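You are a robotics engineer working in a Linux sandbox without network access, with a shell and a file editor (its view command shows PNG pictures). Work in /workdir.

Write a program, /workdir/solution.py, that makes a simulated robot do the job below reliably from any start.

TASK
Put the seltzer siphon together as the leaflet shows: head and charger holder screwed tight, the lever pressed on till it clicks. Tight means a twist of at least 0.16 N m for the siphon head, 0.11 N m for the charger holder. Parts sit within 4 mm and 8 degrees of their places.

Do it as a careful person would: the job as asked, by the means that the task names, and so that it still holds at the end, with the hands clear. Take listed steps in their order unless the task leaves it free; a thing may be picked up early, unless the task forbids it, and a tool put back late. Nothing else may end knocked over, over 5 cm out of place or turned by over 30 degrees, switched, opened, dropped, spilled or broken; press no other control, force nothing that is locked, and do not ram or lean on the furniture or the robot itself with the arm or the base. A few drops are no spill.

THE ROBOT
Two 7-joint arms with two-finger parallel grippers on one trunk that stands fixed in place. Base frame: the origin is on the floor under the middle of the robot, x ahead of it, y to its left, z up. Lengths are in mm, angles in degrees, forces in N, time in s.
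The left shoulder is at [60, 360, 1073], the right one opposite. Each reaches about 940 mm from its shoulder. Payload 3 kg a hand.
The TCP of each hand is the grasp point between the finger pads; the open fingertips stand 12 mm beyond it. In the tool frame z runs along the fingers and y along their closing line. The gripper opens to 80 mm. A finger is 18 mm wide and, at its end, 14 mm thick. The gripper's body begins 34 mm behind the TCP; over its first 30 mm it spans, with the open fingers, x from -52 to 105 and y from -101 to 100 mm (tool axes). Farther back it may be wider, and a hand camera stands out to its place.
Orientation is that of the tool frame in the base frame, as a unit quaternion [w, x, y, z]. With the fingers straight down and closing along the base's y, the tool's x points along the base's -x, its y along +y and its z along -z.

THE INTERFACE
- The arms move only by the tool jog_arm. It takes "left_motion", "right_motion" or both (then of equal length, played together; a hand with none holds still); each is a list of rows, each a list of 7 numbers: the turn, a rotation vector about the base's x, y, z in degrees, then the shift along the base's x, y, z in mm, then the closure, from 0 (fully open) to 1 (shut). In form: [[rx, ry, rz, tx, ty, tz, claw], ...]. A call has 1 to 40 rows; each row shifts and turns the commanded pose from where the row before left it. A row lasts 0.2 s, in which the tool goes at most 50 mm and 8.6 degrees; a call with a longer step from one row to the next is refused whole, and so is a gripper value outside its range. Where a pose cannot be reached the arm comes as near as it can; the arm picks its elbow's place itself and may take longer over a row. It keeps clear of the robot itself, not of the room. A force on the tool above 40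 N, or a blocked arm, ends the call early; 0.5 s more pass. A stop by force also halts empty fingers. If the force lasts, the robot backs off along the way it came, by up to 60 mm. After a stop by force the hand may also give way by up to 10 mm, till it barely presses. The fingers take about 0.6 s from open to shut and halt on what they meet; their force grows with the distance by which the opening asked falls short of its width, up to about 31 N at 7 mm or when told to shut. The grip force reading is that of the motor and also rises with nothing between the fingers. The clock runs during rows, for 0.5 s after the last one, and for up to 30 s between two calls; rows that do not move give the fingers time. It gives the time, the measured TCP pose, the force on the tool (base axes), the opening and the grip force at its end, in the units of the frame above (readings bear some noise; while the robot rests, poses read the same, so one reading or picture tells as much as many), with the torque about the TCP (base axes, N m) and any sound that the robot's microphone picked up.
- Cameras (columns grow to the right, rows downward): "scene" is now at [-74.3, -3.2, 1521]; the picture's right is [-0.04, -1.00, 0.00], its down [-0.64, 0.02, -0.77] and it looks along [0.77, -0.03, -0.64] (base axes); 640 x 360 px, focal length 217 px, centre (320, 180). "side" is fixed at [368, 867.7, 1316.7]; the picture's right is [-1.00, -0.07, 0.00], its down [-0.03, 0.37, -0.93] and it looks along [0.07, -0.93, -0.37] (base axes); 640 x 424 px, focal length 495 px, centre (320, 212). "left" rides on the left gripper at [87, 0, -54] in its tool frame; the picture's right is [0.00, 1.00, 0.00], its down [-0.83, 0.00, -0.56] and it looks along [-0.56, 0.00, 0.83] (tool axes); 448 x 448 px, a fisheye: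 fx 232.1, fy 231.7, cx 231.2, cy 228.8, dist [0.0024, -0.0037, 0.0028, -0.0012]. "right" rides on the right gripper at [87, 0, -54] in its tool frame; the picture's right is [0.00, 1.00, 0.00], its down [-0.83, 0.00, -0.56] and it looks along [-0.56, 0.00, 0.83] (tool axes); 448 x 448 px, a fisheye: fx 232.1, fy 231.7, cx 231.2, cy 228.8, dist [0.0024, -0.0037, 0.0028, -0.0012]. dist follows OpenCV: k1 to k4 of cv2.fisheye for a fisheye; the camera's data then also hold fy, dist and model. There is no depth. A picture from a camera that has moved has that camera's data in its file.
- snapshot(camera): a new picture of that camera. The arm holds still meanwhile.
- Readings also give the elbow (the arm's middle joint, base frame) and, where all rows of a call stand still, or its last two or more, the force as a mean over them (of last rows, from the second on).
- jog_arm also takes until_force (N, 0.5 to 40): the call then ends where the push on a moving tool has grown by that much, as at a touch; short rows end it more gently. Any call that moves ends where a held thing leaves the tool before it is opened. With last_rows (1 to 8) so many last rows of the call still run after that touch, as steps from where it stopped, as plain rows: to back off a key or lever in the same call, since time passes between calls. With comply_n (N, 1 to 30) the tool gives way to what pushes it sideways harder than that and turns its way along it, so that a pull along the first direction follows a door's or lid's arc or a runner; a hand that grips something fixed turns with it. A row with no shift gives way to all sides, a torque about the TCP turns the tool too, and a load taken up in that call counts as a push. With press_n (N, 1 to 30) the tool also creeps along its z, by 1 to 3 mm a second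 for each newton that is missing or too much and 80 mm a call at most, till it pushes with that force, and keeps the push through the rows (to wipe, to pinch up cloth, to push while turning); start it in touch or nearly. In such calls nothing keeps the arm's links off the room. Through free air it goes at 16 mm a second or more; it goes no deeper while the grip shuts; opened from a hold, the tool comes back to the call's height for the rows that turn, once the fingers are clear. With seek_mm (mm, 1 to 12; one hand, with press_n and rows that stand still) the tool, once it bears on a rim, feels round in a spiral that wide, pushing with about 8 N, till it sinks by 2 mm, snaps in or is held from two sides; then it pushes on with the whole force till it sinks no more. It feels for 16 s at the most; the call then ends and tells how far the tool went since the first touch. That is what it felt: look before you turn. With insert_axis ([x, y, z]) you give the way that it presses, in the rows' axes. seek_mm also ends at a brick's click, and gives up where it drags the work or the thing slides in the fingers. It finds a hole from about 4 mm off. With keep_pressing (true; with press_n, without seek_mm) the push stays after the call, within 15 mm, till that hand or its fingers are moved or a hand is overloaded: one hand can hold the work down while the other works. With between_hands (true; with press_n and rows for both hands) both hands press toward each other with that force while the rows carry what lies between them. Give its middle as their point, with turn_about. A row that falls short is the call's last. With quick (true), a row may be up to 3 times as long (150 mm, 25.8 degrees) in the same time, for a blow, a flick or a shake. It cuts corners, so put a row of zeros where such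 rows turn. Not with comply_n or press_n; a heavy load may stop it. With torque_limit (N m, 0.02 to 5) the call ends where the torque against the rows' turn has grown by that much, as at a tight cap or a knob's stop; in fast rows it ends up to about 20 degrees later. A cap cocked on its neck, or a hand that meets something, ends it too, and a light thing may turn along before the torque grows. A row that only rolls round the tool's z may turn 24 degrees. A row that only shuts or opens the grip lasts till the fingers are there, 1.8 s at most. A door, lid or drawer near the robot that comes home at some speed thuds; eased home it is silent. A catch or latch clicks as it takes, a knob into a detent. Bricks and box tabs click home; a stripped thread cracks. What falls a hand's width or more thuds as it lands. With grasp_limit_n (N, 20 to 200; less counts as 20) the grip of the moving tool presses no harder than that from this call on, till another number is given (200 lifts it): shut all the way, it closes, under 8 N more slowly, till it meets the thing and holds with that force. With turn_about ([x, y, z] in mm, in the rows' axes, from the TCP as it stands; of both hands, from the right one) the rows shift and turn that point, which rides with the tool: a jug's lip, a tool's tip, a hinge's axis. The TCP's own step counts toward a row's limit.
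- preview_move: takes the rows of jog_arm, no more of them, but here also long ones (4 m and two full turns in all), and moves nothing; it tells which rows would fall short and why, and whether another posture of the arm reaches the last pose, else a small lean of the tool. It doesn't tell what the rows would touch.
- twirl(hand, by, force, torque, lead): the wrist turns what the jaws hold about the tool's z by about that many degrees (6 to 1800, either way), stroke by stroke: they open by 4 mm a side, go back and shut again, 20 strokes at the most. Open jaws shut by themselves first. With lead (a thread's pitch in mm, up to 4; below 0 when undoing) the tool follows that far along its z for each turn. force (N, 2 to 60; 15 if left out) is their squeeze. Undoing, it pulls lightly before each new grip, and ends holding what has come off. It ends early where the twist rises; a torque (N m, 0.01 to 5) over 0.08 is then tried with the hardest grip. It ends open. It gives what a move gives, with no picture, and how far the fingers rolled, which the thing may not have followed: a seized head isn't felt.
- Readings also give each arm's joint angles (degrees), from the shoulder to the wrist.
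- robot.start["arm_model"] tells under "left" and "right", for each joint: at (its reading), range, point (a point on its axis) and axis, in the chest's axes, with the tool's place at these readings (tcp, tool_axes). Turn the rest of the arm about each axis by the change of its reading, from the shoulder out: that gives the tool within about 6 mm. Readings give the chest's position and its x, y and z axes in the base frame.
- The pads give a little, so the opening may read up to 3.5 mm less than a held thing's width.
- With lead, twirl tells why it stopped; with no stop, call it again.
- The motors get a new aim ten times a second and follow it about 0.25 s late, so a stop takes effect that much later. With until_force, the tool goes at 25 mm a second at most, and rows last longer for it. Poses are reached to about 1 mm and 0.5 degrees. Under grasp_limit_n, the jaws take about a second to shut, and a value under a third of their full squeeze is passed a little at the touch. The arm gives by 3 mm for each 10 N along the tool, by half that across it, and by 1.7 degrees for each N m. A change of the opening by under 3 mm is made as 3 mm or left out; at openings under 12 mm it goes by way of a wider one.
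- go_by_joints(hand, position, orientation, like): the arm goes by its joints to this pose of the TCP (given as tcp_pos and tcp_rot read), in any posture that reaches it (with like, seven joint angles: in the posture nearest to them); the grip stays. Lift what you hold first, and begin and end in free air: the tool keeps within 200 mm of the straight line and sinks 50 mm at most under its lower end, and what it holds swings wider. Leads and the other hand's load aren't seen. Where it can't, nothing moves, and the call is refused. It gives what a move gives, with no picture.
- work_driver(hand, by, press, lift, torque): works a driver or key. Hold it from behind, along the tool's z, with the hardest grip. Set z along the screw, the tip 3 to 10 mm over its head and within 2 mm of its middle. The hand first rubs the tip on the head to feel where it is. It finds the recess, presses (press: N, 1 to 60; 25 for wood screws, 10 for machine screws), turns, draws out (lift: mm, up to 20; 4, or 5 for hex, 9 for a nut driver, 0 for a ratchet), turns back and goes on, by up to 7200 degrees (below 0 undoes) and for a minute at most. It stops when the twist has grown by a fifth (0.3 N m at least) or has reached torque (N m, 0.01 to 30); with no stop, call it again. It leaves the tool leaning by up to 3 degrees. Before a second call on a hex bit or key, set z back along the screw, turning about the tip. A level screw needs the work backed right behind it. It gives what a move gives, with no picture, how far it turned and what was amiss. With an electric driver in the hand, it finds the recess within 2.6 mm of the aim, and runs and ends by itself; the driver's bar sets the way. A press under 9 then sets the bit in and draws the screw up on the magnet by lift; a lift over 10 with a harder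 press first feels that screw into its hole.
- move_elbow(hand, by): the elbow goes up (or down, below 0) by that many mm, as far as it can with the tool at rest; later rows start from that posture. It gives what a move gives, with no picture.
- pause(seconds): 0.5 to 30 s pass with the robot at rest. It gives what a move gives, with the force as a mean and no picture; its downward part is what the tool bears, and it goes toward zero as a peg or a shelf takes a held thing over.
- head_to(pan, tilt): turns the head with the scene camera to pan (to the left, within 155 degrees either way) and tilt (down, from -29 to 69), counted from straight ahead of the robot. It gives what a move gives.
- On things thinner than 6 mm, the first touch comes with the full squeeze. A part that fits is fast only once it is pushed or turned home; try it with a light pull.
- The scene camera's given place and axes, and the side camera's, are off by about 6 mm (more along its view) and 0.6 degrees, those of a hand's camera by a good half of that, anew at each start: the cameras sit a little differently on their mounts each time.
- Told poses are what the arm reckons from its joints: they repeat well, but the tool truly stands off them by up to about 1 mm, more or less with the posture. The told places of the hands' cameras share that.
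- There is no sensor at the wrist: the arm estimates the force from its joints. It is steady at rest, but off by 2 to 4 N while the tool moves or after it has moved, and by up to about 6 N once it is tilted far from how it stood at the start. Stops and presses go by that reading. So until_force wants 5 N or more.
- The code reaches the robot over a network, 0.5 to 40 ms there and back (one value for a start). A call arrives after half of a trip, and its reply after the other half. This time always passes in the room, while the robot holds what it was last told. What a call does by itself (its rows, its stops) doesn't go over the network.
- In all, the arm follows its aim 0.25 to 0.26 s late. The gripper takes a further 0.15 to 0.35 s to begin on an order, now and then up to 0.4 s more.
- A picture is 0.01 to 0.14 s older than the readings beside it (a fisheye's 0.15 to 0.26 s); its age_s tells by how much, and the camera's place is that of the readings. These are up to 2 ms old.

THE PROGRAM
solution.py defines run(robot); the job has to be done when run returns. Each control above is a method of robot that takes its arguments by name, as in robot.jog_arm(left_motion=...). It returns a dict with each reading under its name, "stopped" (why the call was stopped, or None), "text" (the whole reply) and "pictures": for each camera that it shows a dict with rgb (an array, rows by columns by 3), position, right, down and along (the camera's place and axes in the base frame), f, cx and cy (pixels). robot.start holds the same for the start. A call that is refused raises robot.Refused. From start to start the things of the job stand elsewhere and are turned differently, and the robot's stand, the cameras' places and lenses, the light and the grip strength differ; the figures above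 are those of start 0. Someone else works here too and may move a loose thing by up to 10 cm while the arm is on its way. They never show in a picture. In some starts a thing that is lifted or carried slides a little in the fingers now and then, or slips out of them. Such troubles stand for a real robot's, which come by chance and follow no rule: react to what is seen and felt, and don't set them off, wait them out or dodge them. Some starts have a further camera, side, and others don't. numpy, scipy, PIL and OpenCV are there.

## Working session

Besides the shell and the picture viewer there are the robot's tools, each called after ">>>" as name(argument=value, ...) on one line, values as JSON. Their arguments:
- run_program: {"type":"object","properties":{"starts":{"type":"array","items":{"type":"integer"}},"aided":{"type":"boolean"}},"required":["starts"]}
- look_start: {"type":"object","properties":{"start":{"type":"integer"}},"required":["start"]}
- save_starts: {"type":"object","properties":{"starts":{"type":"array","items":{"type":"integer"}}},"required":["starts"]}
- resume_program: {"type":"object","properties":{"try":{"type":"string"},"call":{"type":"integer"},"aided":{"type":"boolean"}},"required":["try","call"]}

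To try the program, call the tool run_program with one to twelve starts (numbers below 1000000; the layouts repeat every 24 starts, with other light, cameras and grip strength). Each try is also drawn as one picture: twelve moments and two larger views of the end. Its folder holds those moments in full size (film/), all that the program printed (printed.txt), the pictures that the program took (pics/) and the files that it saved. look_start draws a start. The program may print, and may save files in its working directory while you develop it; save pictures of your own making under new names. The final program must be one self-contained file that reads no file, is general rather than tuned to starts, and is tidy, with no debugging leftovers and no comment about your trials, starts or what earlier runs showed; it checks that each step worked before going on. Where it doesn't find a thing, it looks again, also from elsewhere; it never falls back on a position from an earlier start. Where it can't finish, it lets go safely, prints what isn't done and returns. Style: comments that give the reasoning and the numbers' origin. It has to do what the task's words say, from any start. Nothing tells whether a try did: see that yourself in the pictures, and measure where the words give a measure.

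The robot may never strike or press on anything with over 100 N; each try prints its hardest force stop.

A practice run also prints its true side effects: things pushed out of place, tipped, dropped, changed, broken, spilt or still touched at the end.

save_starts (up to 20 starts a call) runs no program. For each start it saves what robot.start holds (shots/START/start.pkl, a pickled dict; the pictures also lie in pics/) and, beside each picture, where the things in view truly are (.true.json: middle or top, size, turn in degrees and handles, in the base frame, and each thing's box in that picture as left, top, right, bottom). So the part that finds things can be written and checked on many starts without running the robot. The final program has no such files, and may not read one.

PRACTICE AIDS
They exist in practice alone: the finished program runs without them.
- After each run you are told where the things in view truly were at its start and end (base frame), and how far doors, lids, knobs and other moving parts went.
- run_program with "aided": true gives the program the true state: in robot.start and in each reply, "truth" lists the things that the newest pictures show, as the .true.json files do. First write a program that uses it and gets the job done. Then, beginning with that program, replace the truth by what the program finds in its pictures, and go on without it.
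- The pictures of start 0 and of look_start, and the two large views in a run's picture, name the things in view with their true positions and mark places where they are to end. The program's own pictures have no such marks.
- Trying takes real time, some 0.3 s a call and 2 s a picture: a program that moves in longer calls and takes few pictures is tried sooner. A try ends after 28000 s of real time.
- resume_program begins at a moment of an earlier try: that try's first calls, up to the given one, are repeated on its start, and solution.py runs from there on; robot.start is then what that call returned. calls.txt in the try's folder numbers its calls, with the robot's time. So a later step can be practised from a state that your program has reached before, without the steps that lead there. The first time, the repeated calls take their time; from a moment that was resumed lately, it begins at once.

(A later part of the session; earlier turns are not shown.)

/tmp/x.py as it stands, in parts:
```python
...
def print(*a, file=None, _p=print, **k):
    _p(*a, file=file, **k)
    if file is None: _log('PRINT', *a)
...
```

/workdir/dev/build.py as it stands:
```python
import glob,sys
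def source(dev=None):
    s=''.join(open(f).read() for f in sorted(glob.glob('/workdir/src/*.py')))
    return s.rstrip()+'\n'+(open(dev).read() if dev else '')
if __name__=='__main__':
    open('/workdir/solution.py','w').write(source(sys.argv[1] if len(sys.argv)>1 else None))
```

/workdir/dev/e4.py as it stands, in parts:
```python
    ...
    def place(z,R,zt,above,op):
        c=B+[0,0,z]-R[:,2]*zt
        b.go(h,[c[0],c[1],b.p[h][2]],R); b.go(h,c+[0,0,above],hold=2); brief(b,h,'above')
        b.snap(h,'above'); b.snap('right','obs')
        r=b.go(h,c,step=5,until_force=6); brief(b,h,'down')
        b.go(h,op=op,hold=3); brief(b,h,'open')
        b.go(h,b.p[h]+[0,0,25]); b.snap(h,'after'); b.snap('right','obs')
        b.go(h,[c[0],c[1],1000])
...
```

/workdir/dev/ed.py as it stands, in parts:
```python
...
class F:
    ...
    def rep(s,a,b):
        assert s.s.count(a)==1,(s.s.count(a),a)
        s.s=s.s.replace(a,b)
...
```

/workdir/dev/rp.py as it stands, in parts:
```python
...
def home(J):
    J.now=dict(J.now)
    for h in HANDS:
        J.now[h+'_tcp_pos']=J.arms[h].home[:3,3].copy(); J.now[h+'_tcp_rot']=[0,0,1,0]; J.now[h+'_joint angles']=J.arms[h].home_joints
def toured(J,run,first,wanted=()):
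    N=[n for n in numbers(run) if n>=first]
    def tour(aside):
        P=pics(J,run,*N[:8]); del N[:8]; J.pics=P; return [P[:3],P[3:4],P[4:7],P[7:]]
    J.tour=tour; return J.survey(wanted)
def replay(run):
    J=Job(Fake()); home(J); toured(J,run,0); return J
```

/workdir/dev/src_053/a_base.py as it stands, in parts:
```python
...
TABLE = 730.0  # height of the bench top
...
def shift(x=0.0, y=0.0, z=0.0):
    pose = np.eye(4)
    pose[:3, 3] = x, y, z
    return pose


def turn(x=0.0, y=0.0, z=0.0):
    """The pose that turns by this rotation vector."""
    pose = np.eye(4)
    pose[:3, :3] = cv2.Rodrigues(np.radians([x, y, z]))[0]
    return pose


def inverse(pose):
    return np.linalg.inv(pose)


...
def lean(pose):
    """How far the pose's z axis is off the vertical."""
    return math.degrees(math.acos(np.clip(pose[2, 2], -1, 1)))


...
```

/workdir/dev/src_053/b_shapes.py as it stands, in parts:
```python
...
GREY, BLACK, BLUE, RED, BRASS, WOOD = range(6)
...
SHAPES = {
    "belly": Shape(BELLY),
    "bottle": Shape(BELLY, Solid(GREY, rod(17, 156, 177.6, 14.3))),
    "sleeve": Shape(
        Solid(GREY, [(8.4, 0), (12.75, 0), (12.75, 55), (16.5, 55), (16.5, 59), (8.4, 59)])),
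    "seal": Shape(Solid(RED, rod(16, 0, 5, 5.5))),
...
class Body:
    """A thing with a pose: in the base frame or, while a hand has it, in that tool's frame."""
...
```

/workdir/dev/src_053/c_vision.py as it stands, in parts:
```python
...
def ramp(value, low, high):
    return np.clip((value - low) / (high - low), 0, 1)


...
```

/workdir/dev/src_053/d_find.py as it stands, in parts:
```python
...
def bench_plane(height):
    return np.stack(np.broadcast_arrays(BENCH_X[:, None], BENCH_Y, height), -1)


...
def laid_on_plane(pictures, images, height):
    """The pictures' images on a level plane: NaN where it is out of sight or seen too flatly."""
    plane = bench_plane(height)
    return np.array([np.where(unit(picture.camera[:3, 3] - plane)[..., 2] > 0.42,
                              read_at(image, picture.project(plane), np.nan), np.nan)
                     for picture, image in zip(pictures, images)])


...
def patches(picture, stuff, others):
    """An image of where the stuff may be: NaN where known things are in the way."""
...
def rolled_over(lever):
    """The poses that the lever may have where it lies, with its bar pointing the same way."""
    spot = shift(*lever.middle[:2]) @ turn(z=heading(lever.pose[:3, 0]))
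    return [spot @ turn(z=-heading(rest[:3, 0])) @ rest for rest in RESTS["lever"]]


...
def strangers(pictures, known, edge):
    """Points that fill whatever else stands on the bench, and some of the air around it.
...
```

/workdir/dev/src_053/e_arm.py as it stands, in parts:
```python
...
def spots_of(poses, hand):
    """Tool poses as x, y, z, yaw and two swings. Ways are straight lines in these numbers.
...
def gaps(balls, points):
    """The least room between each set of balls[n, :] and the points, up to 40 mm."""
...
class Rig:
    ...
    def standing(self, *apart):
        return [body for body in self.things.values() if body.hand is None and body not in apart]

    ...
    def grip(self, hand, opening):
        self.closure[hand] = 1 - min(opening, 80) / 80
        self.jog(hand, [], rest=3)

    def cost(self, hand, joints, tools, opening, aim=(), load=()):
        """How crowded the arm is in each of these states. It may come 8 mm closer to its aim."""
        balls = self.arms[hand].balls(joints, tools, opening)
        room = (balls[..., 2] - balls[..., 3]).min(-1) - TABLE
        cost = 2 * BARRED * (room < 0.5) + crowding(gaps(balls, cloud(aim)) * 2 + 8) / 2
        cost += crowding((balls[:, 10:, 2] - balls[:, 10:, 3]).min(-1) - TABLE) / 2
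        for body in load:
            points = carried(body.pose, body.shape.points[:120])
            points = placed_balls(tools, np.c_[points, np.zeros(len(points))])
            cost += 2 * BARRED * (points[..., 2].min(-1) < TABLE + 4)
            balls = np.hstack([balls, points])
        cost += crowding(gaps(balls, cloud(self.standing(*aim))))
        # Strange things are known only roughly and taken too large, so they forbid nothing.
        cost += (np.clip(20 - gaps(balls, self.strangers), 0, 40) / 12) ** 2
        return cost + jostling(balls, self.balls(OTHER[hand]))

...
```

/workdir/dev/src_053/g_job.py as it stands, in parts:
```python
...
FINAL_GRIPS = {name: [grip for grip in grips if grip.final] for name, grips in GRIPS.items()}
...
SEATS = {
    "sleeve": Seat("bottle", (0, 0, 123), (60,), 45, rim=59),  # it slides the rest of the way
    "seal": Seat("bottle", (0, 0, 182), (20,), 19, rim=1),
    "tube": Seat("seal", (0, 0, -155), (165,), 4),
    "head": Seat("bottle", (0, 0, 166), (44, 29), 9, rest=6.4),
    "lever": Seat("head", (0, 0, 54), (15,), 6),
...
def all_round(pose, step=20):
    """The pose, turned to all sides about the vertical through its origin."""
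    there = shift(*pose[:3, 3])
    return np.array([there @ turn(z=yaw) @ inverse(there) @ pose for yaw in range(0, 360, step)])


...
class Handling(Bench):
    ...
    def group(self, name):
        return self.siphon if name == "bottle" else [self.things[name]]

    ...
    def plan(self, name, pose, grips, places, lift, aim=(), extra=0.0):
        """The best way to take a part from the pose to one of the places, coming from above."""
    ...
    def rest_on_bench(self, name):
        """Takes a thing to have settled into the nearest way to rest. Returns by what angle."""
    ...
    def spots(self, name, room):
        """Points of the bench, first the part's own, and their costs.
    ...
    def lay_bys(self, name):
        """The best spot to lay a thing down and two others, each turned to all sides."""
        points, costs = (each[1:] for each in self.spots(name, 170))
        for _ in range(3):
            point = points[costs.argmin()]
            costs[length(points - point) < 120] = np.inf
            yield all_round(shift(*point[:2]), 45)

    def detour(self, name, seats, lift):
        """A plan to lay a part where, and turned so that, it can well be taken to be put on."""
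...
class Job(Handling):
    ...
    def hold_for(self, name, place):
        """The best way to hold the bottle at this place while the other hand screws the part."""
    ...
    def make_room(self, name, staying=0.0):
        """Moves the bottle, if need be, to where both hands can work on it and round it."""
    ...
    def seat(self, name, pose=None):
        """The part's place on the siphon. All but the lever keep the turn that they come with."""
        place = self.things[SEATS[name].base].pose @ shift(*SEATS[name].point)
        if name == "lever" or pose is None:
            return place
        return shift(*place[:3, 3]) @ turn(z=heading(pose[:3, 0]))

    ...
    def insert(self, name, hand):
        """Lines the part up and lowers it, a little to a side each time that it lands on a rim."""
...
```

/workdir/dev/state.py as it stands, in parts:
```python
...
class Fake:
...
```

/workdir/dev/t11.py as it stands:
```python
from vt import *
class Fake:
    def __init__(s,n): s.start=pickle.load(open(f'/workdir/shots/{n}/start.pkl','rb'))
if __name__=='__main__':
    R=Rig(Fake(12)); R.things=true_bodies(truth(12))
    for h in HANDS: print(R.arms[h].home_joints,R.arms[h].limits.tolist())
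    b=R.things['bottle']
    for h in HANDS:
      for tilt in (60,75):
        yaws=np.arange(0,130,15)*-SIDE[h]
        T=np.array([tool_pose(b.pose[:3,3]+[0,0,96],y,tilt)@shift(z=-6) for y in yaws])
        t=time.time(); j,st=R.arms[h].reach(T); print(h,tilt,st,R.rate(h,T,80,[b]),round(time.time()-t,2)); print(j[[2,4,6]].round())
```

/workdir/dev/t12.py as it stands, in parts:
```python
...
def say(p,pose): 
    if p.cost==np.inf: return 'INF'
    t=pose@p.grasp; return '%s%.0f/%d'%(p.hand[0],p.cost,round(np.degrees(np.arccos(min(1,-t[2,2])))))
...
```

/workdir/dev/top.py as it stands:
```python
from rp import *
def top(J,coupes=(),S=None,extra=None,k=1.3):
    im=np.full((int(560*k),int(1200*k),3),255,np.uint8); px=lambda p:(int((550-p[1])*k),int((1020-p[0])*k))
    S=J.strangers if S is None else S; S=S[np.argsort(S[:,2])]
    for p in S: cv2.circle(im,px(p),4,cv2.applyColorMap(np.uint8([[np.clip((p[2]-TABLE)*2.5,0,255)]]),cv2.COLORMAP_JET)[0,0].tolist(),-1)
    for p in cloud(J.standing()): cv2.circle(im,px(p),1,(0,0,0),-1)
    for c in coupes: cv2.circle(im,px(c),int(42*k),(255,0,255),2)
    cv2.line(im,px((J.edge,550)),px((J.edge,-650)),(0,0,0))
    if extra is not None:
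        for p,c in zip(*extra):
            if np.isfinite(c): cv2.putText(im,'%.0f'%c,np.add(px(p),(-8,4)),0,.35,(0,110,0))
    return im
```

View /workdir/dev/v.png

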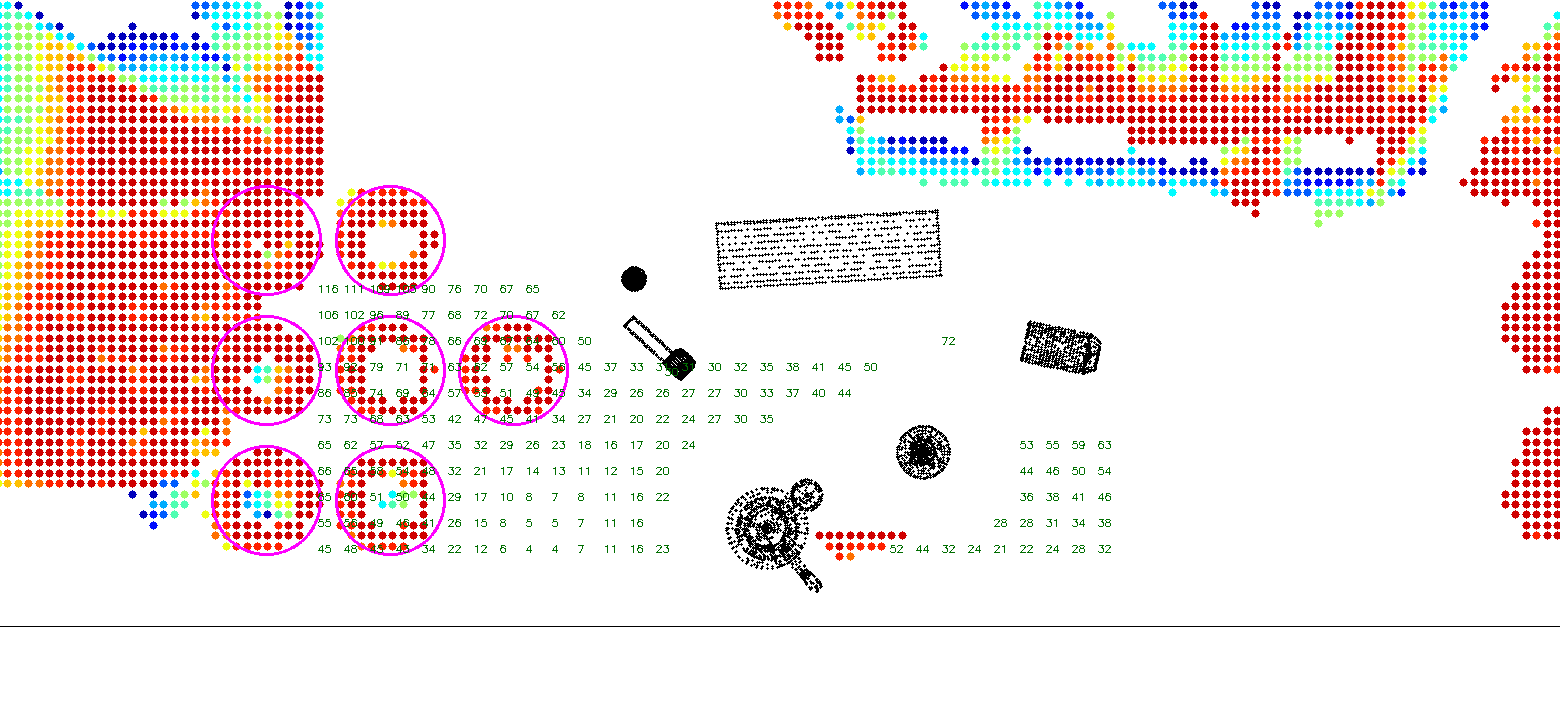

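```bash
cd /workdir/dev && cat t12.py; cat par.sh; cat > t66.py <<'EOF'
from top import *
run='053s185'
J=replay(run)
b=J.things['bottle']; b.pose=shift(598,-40,TABLE)
J.things['head']=Body(SHAPES['head'],b.pose@shift(z=166)@turn(z=-140))
for k in ('sleeve','seal','tube'): del J.things[k]
J.built=['bottle','sleeve','seal','tube','head']; del J.things['lever']
print(toured(J,run,395,['lever']),J.edge)
l=J.things['lever']; print(l.pose.round(2),lean(l.pose))
pickle.dump(({k:v.pose for k,v in J.things.items()},J.built,J.edge,J.strangers,J.clutter),open('/tmp/s185b.pkl','wb'))
for pose in rolled_over(l)[1:3]:
    l.pose=pose
    seats=all_round(J.seat('lever'),360)
    d=J.detour('lever',seats,35)
    print(d.cost,d.hand,d.grip.width,spots_of(l.pose@d.grasp,d.hand).round(0),d.place[:3,3].round(0),lean(d.place),spots_of(d.place@d.grasp,d.hand).round(0))
EOF
python3 t66.py; awk '$1>=372 && $1<=392' ../runs/053_start185/calls.txt | tr '\n' ';'
```

```text
# offline planning with the true poses
from t11 import *
def fakejob(n):
    J=Job(Fake(n)); J.things=true_bodies(truth(n)); J.now=dict(J.now)
    for h in HANDS:
        J.now[h+'_tcp_pos']=J.arms[h].home[:3,3]; J.now[h+'_tcp_rot']=[0,0,1,0]; J.now[h+'_joint angles']=J.arms[h].home_joints
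    J.edge=min(b.pose[0,3] for b in J.things.values())-60 if n else 590
    J.edge=float(np.clip(J.edge,525,590))
    pts=[np.array(t['centre'])+[30*np.cos(a),30*np.sin(a),z] for t in truth(n) if 'coupe' in t['name'] for a in np.arange(0,6.3,.5) for z in(-40,0,44)]
    J.strangers=np.reshape(pts,(-1,3)); return J
def say(p,pose): 
    if p.cost==np.inf: return 'INF'
    t=pose@p.grasp; return '%s%.0f/%d'%(p.hand[0],p.cost,round(np.degrees(np.arccos(min(1,-t[2,2])))))
if __name__=='__main__':
  for n in range(24)[int(sys.argv[1])::2]:
    J=fakejob(n); t=time.time(); out=[]
    def lift(name,plan): out.append('[%s %s->%s]'%(name,say(plan,J.things[name].pose),plan.place[:2,3].round()))
    def down(name,plan): J.things[name].pose=plan.place
    J.lift=lift; J.set_down=down; J.confirm=J.park=J.park_both=lambda *a:None
    try:
        J.make_room('bottle')
        for name in SEATS:
            body,l=J.things[name],SEATS[name].stops[0]+20; seats=all_round(J.seat(name),360 if name=='lever' else 20)
            p=J.plan(name,body.pose,FINAL_GRIPS[name],seats,l,J.siphon)
            d=J.detour(name,seats,l) if p.cost>12 else p
            if d.cost+3<p.cost: out.append(say(p,body.pose)); lift(name,d); down(name,d); p=J.plan(name,body.pose,FINAL_GRIPS[name],seats,l,J.siphon)
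            out.append(name[:3]+' '+say(p,body.pose)); body.pose=seats[0] if p.place is None else p.place; J.built.append(name)
            if name in('head','holder'): out.append('hold'+str([p.hand[0]+'%.0f'%p.cost for p in [J.hold_for(name,J.things['bottle'].pose)]]))
    except Trouble as e: out.append(str(e))
    print(n,'%ds'%(time.time()-t),*out,flush=True)
#!/bin/bash
cd /workdir/dev; export OMP_NUM_THREADS=1 OPENBLAS_NUM_THREADS=1
python3 $1 0 ${@:2} > /tmp/a.txt 2>&1 & python3 $1 1 ${@:2} > /tmp/b.txt 2>&1; wait; cat /tmp/a.txt /tmp/b.txt
[] 538.0
[[  0.69   0.12  -0.72 620.77]
 [  0.72  -0.02   0.69 147.54]
 [  0.07  -0.99  -0.1  740.78]
 [  0.     0.     0.     1.  ]] 96.00000000000001
16.158426499900845 left 61.5 [[599. 138. 749. -44.   4. -24.]] [594. 119. 736.] 29.999999999969827 [[ 589.  140.  748. -179.    2.   42.]]
17.340899826390235 left 61.5 [[ 600.  137.  749. -223.   -4.  -24.]] [594. 161. 736.] 29.999999999969827 [[ 589.  140.  748. -181.   -2.   42.]]
372 802.5 s jog_arm;373 802.5 s snapshot;374 803.3 s jog_arm;375 807.7 s jog_arm;376 807.7 s snapshot;377 808.6 s jog_arm;378 810.4 s jog_arm;379 811.4 s jog_arm;380 813.5 s jog_arm;381 815.3 s jog_arm;382 816.8 s jog_arm;383 821.8 s jog_arm;384 822.9 s jog_arm;385 826.1 s jog_arm;386 826.1 s snapshot;387 829.3 s jog_arm;388 829.3 s snapshot;389 833.1 s jog_arm;390 833.2 s snapshot;391 835.7 s jog_arm;392 835.8 s snapshot;
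```

```bash
cd /workdir/dev && cat > t67.py <<'EOF'
# first-survey state of all 24 layouts, with gold-rim points
from top import *
def rims(pictures,known):
    images=[cv2.dilate(np.nan_to_num(p:=patches(picture,BRASS,known)),np.ones((3,3)))+0*p for picture in pictures]
    out=[]
    for height in TABLE+np.arange(76,100,3):
        layers=laid_on_plane(pictures,images,height)
        n=np.isfinite(layers).sum(0)
        out.append(bench_plane(height)[(np.nansum(layers,0)>np.maximum(.7*n,3.2))])
    return np.vstack(out)
if __name__=='__main__':
  for n in range(168,192)[int(sys.argv[1])::2]:
    run='%ss%d'%('048' if n<180 else '053',n); J=replay(run)
    R=rims(J.pics,J.standing())
    pickle.dump(({k:v.pose for k,v in J.things.items()},J.built,J.edge,J.strangers,R),open('/tmp/first%d.pkl'%n,'wb'))
    im=top(J,k=.5,S=np.empty((0,3))); px=lambda p:(int((550-p[1])*.5),int((1020-p[0])*.5))
    for p in J.strangers[np.argsort(J.strangers[:,2])]: cv2.circle(im,px(p),2,(255,200,150) if p[2]<TABLE+45 else (120,220,120),-1)
    for p in R: cv2.circle(im,px(p),1,(0,0,255),-1)
    cv2.putText(im,str(n),(5,270),0,.5,(0,0,0)); cv2.imwrite('/tmp/top%d.png'%n,im)
    print(n,len(R),np.bincount((R[:,2]-TABLE-76).astype(int)//3))
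EOF
./par.sh t67.py | head -8; python3 - <<'EOF'
import cv2,numpy as np
I=[cv2.imread('/tmp/top%d.png'%n) for n in range(168,192)]
I=[I[i] for i in (0,2,4,7,8,10,11,14,17,19,21,22)]
cv2.imwrite('/workdir/dev/v.png',np.vstack([np.hstack(I[i:i+3]) for i in range(0,12,3)]))
EOF
```

```text
168 41 [3 6 8 7 8 6 3]
170 72 [ 4 13 13 18 14  5  3  2]
172 2 [0 0 0 0 0 0 0 2]
174 0 []
176 0 []
178 89 [ 6 11 14 20 17 13  7  1]
180 889 [152 137 127 113 108  95  85  72]
182 856 [170 143 122 106  99  84  71  61]
```

View /workdir/dev/v.png

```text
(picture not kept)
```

```bash
cd /workdir/dev && cat > t68.py <<'EOF'
# offline planning from the first survey of each layout
from top import *
from t12 import say
def load(f):
    T,built,edge,S,_=pickle.load(open(f,'rb')); J=Job(Fake()); home(J)
    J.things={k:Body(SHAPES[k],p) for k,p in T.items()}; J.built,J.edge,J.strangers=built,edge,S; return J
def play(J,names,first=True):
    out=[]
    def lift(name,plan): out.append('[%s %s->%s %d]'%(name,say(plan,J.things[name].pose),plan.place[:2,3].round(),lean(plan.place)))
    def down(name,plan):
        ch=plan.place@inverse(J.things[name].pose)
        for b in J.group(name): b.pose=ch@b.pose
        J.rest_on_bench(name)
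    J.lift=lift; J.set_down=down; J.confirm=J.park=J.park_both=lambda *a:None
    try:
        J.make_room('bottle',0 if first else -6)
        for name in names:
            body,l=J.things[name],SEATS[name].stops[0]+20; seats=all_round(J.seat(name),360 if name=='lever' else 20)
            for left in (3,2,1,0):
                p=J.plan(name,body.pose,FINAL_GRIPS[name],seats,l,J.siphon)
                d=J.detour(name,seats,l) if p.cost>12 and left else p
                if d.cost+3>=p.cost: break
                out.append(say(p,body.pose)); lift(name,d); down(name,d)
            out.append(name[:3]+' '+say(p,body.pose)); body.pose=seats[0] if p.place is None else p.place; J.built.append(name)
            if name in('head','holder'): out.append('H'+''.join([str(p.hand)[0]+'%.0f'%p.cost for p in [J.hold_for(name,J.things['bottle'].pose)]]))
    except Trouble as e: out.append(str(e))
    return out
if __name__=='__main__':
  for n in range(168,192)[int(sys.argv[1])::2]: print(n,*play(load('/tmp/first%d.pkl'%n),SEATS),flush=True)
  f=['/tmp/s185.pkl','/tmp/s185b.pkl'][int(sys.argv[1])]; print(f,*play(load(f),['lever'],False))
EOF
./par.sh t68.py | sort > /tmp/old.txt
cd /workdir && cat > /tmp/ed2.py <<'EOF'
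import sys; sys.path.insert(0,'/workdir/dev')
from ed import F
with F('src/e_arm.py') as f:
    f.rep('''        cost += (np.clip(20 - gaps(balls, self.strangers), 0, 40) / 12) ** 2
''','''        room = gaps(balls, self.strangers)
        cost += (np.clip(20 - room, 0, 40) / 12) ** 2 + 15 * ramp(room, 0, -10)
''')
with F('src/g_job.py') as f:
    f.rep('''        points, costs = (each[1:] for each in self.spots(name, 170))
''','''        points, costs = (each[1:] for each in self.spots(name, 170))
        costs += 8 * ramp(points[:, 0] - self.edge, 140, 60)  # a loose part may roll off
''')
EOF
python3 /tmp/ed2.py; cd dev; ./par.sh t68.py | sort > /tmp/new.txt; wc -l /tmp/old.txt; diff /tmp/old.txt /tmp/new.txt
```

```text
26 /tmp/old.txt
1,2c1,2
< /tmp/s185.pkl [bottle l69/75->[598. -40.] 0] INF [lever l56/13->[618. 149.] 96] INF [lever l21/24->[ 594. -241.] 29] lev r0/0
< /tmp/s185b.pkl [bottle l55/75->[658. -40.] 0] INF [lever l15/24->[594.  99.] 29] lev l0/0
---
> /tmp/s185.pkl [bottle l69/75->[638. -80.] 0] INF [lever l57/13->[646. 121.] 96] INF [lever l14/45->[620.  88.] 29] lev l0/0
> /tmp/s185b.pkl [bottle l55/75->[658. -40.] 0] INF [lever l15/24->[614.  99.] 29] lev l1/12
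4c4
< 169 [bottle l22/0->[598. 140.] 0] sle l2/24 sea r0/0 tub l1/12 hea r1/0 Hr20 INF [lever r3/24->[ 583. -105.] 0] lev l0/0 cha r1/0 hol r8/24 HNinf
---
> 169 [bottle l22/0->[598. 140.] 0] sle l2/24 sea r0/0 tub l1/12 hea r1/0 Hr20 INF [lever r3/24->[ 623. -105.] 0] lev l0/0 cha r1/0 hol r8/24 HNinf
11c11
< 176 [bottle r28/0->[598. 160.] 0] sle r2/24 sea r0/0 tub r0/12 hea r1/0 Hr19 lev r0/0 cha l1/12 r48/0 [holder r6/0->[ 570. -100.] 90] hol r6/45 Hr17
---
> 176 [bottle r28/0->[598. 160.] 0] sle r2/24 sea r0/0 tub r0/12 hea r1/0 Hr19 lev r0/0 cha l1/12 r48/0 [holder r6/0->[618. -80.] 90] hol r6/45 Hr17
17c17
< 182 [bottle l24/0->[ 598. -140.] 0] sle l2/12 sea l0/0 tub l0/0 hea r1/0 Hl21 lev l2/0 cha l1/24 l21/12 [holder l6/0->[570.  80.] 90] hol l6/35 Hr19
---
> 182 [bottle l24/0->[ 598. -140.] 0] sle l2/12 sea l0/0 tub l0/0 hea r1/0 Hl21 lev l2/0 cha l1/24 l21/12 [holder l6/0->[658.  -0.] 90] hol l6/35 Hr19
21,25c21,25
< 186 [bottle l26/0->[598.  60.] 0] sle l2/24 sea l3/12 tub l1/12 hea r1/0 Hr19 lev r0/0 cha r2/24 r84/12 [holder r7/12->[ 570. -140.] 90] hol r6/35 Hl17
< 187 [bottle l25/12->[598. 140.] 0] sle l2/24 sea r0/0 tub l0/12 hea r1/0 Hr20 lev l1/12 cha l0/0 INF [holder r7/12->[598. -72.] 90] hol r6/45 Hr17
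< 188 [bottle l20/0->[598.  80.] 0] sle l2/24 sea r0/0 tub l0/0 hea r2/12 Hr20 lev r2/0 cha r1/0 r12/24 [holder r7/0->[ 598. -132.] 90] hol r6/35 Hl20
< 189 [bottle l31/12->[ 594. -160.] 0] sle l2/12 sea l0/0 tub l1/0 hea r1/12 Hl21 lev l4/24 cha l1/12 r86/12 [holder r9/12->[614.  60.] 90] hol l6/35 Hl17
< 190 [bottle l32/0->[646. 100.] 0] sle l2/24 sea r0/0 tub l1/24 hea r1/12 Hr21 lev r1/0 cha r1/0 r57/0 [holder r11/12->[ 626. -160.] 90] hol r6/35 Hl17
---
> 186 [bottle l26/0->[598.  60.] 0] sle l2/24 sea l3/12 tub l1/12 hea r1/0 Hr19 lev r0/0 cha r2/24 r84/12 [holder r7/12->[ 630. -120.] 90] hol r6/35 Hl17
> 187 [bottle l25/12->[598. 140.] 0] sle l2/24 sea r0/0 tub l0/12 hea r1/0 Hr20 lev l1/12 cha l0/0 INF [holder r7/12->[638. -72.] 90] hol r6/45 Hr17
> 188 [bottle l20/0->[598.  80.] 0] sle l2/24 sea r0/0 tub l0/0 hea r2/12 Hr20 lev r2/0 cha r1/0 r18/24 [holder r7/0->[ 598. -132.] 90] hol r6/35 Hl20
> 189 [bottle l31/12->[ 594. -160.] 0] sle l2/12 sea l0/0 tub l1/0 hea r1/12 Hl21 lev l4/24 cha l1/12 r86/12 [holder r9/12->[622. 100.] 90] hol l6/35 Hl17
> 190 [bottle l33/0->[646. 100.] 0] sle l2/24 sea r0/0 tub l1/24 hea r1/12 Hr21 lev r1/0 cha r1/0 r72/0 [holder r14/23->[686. -80.] 90] hol r6/35 Hl17
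```

```bash
cd /workdir && md5sum solution.py dev/solution_053.py && diff -r src dev/src_053; python3 dev/build.py && awk 'length>100' solution.py | wc -l && python3 -c "import solution" && wc solution.py && diff solution.py dev/solution_053.py
```

```text
806fa182ffc5c3c84cbd080b08639ef2  solution.py
806fa182ffc5c3c84cbd080b08639ef2  dev/solution_053.py
diff -r src/e_arm.py dev/src_053/e_arm.py
260,261c260
<         room = gaps(balls, self.strangers)
<         cost += (np.clip(20 - room, 0, 40) / 12) ** 2 + 15 * ramp(room, 0, -10)
---
>         cost += (np.clip(20 - gaps(balls, self.strangers), 0, 40) / 12) ** 2
diff -r src/g_job.py dev/src_053/g_job.py
357d356
<         costs += 8 * ramp(points[:, 0] - self.edge, 140, 60)  # a loose part may roll off
0
  2288  14237 115297 solution.py
1083,1084c1083
<         room = gaps(balls, self.strangers)
<         cost += (np.clip(20 - room, 0, 40) / 12) ** 2 + 15 * ramp(room, 0, -10)
---
>         cost += (np.clip(20 - gaps(balls, self.strangers), 0, 40) / 12) ** 2
1798d1796
<         costs += 8 * ramp(points[:, 0] - self.edge, 140, 60)  # a loose part may roll off
```

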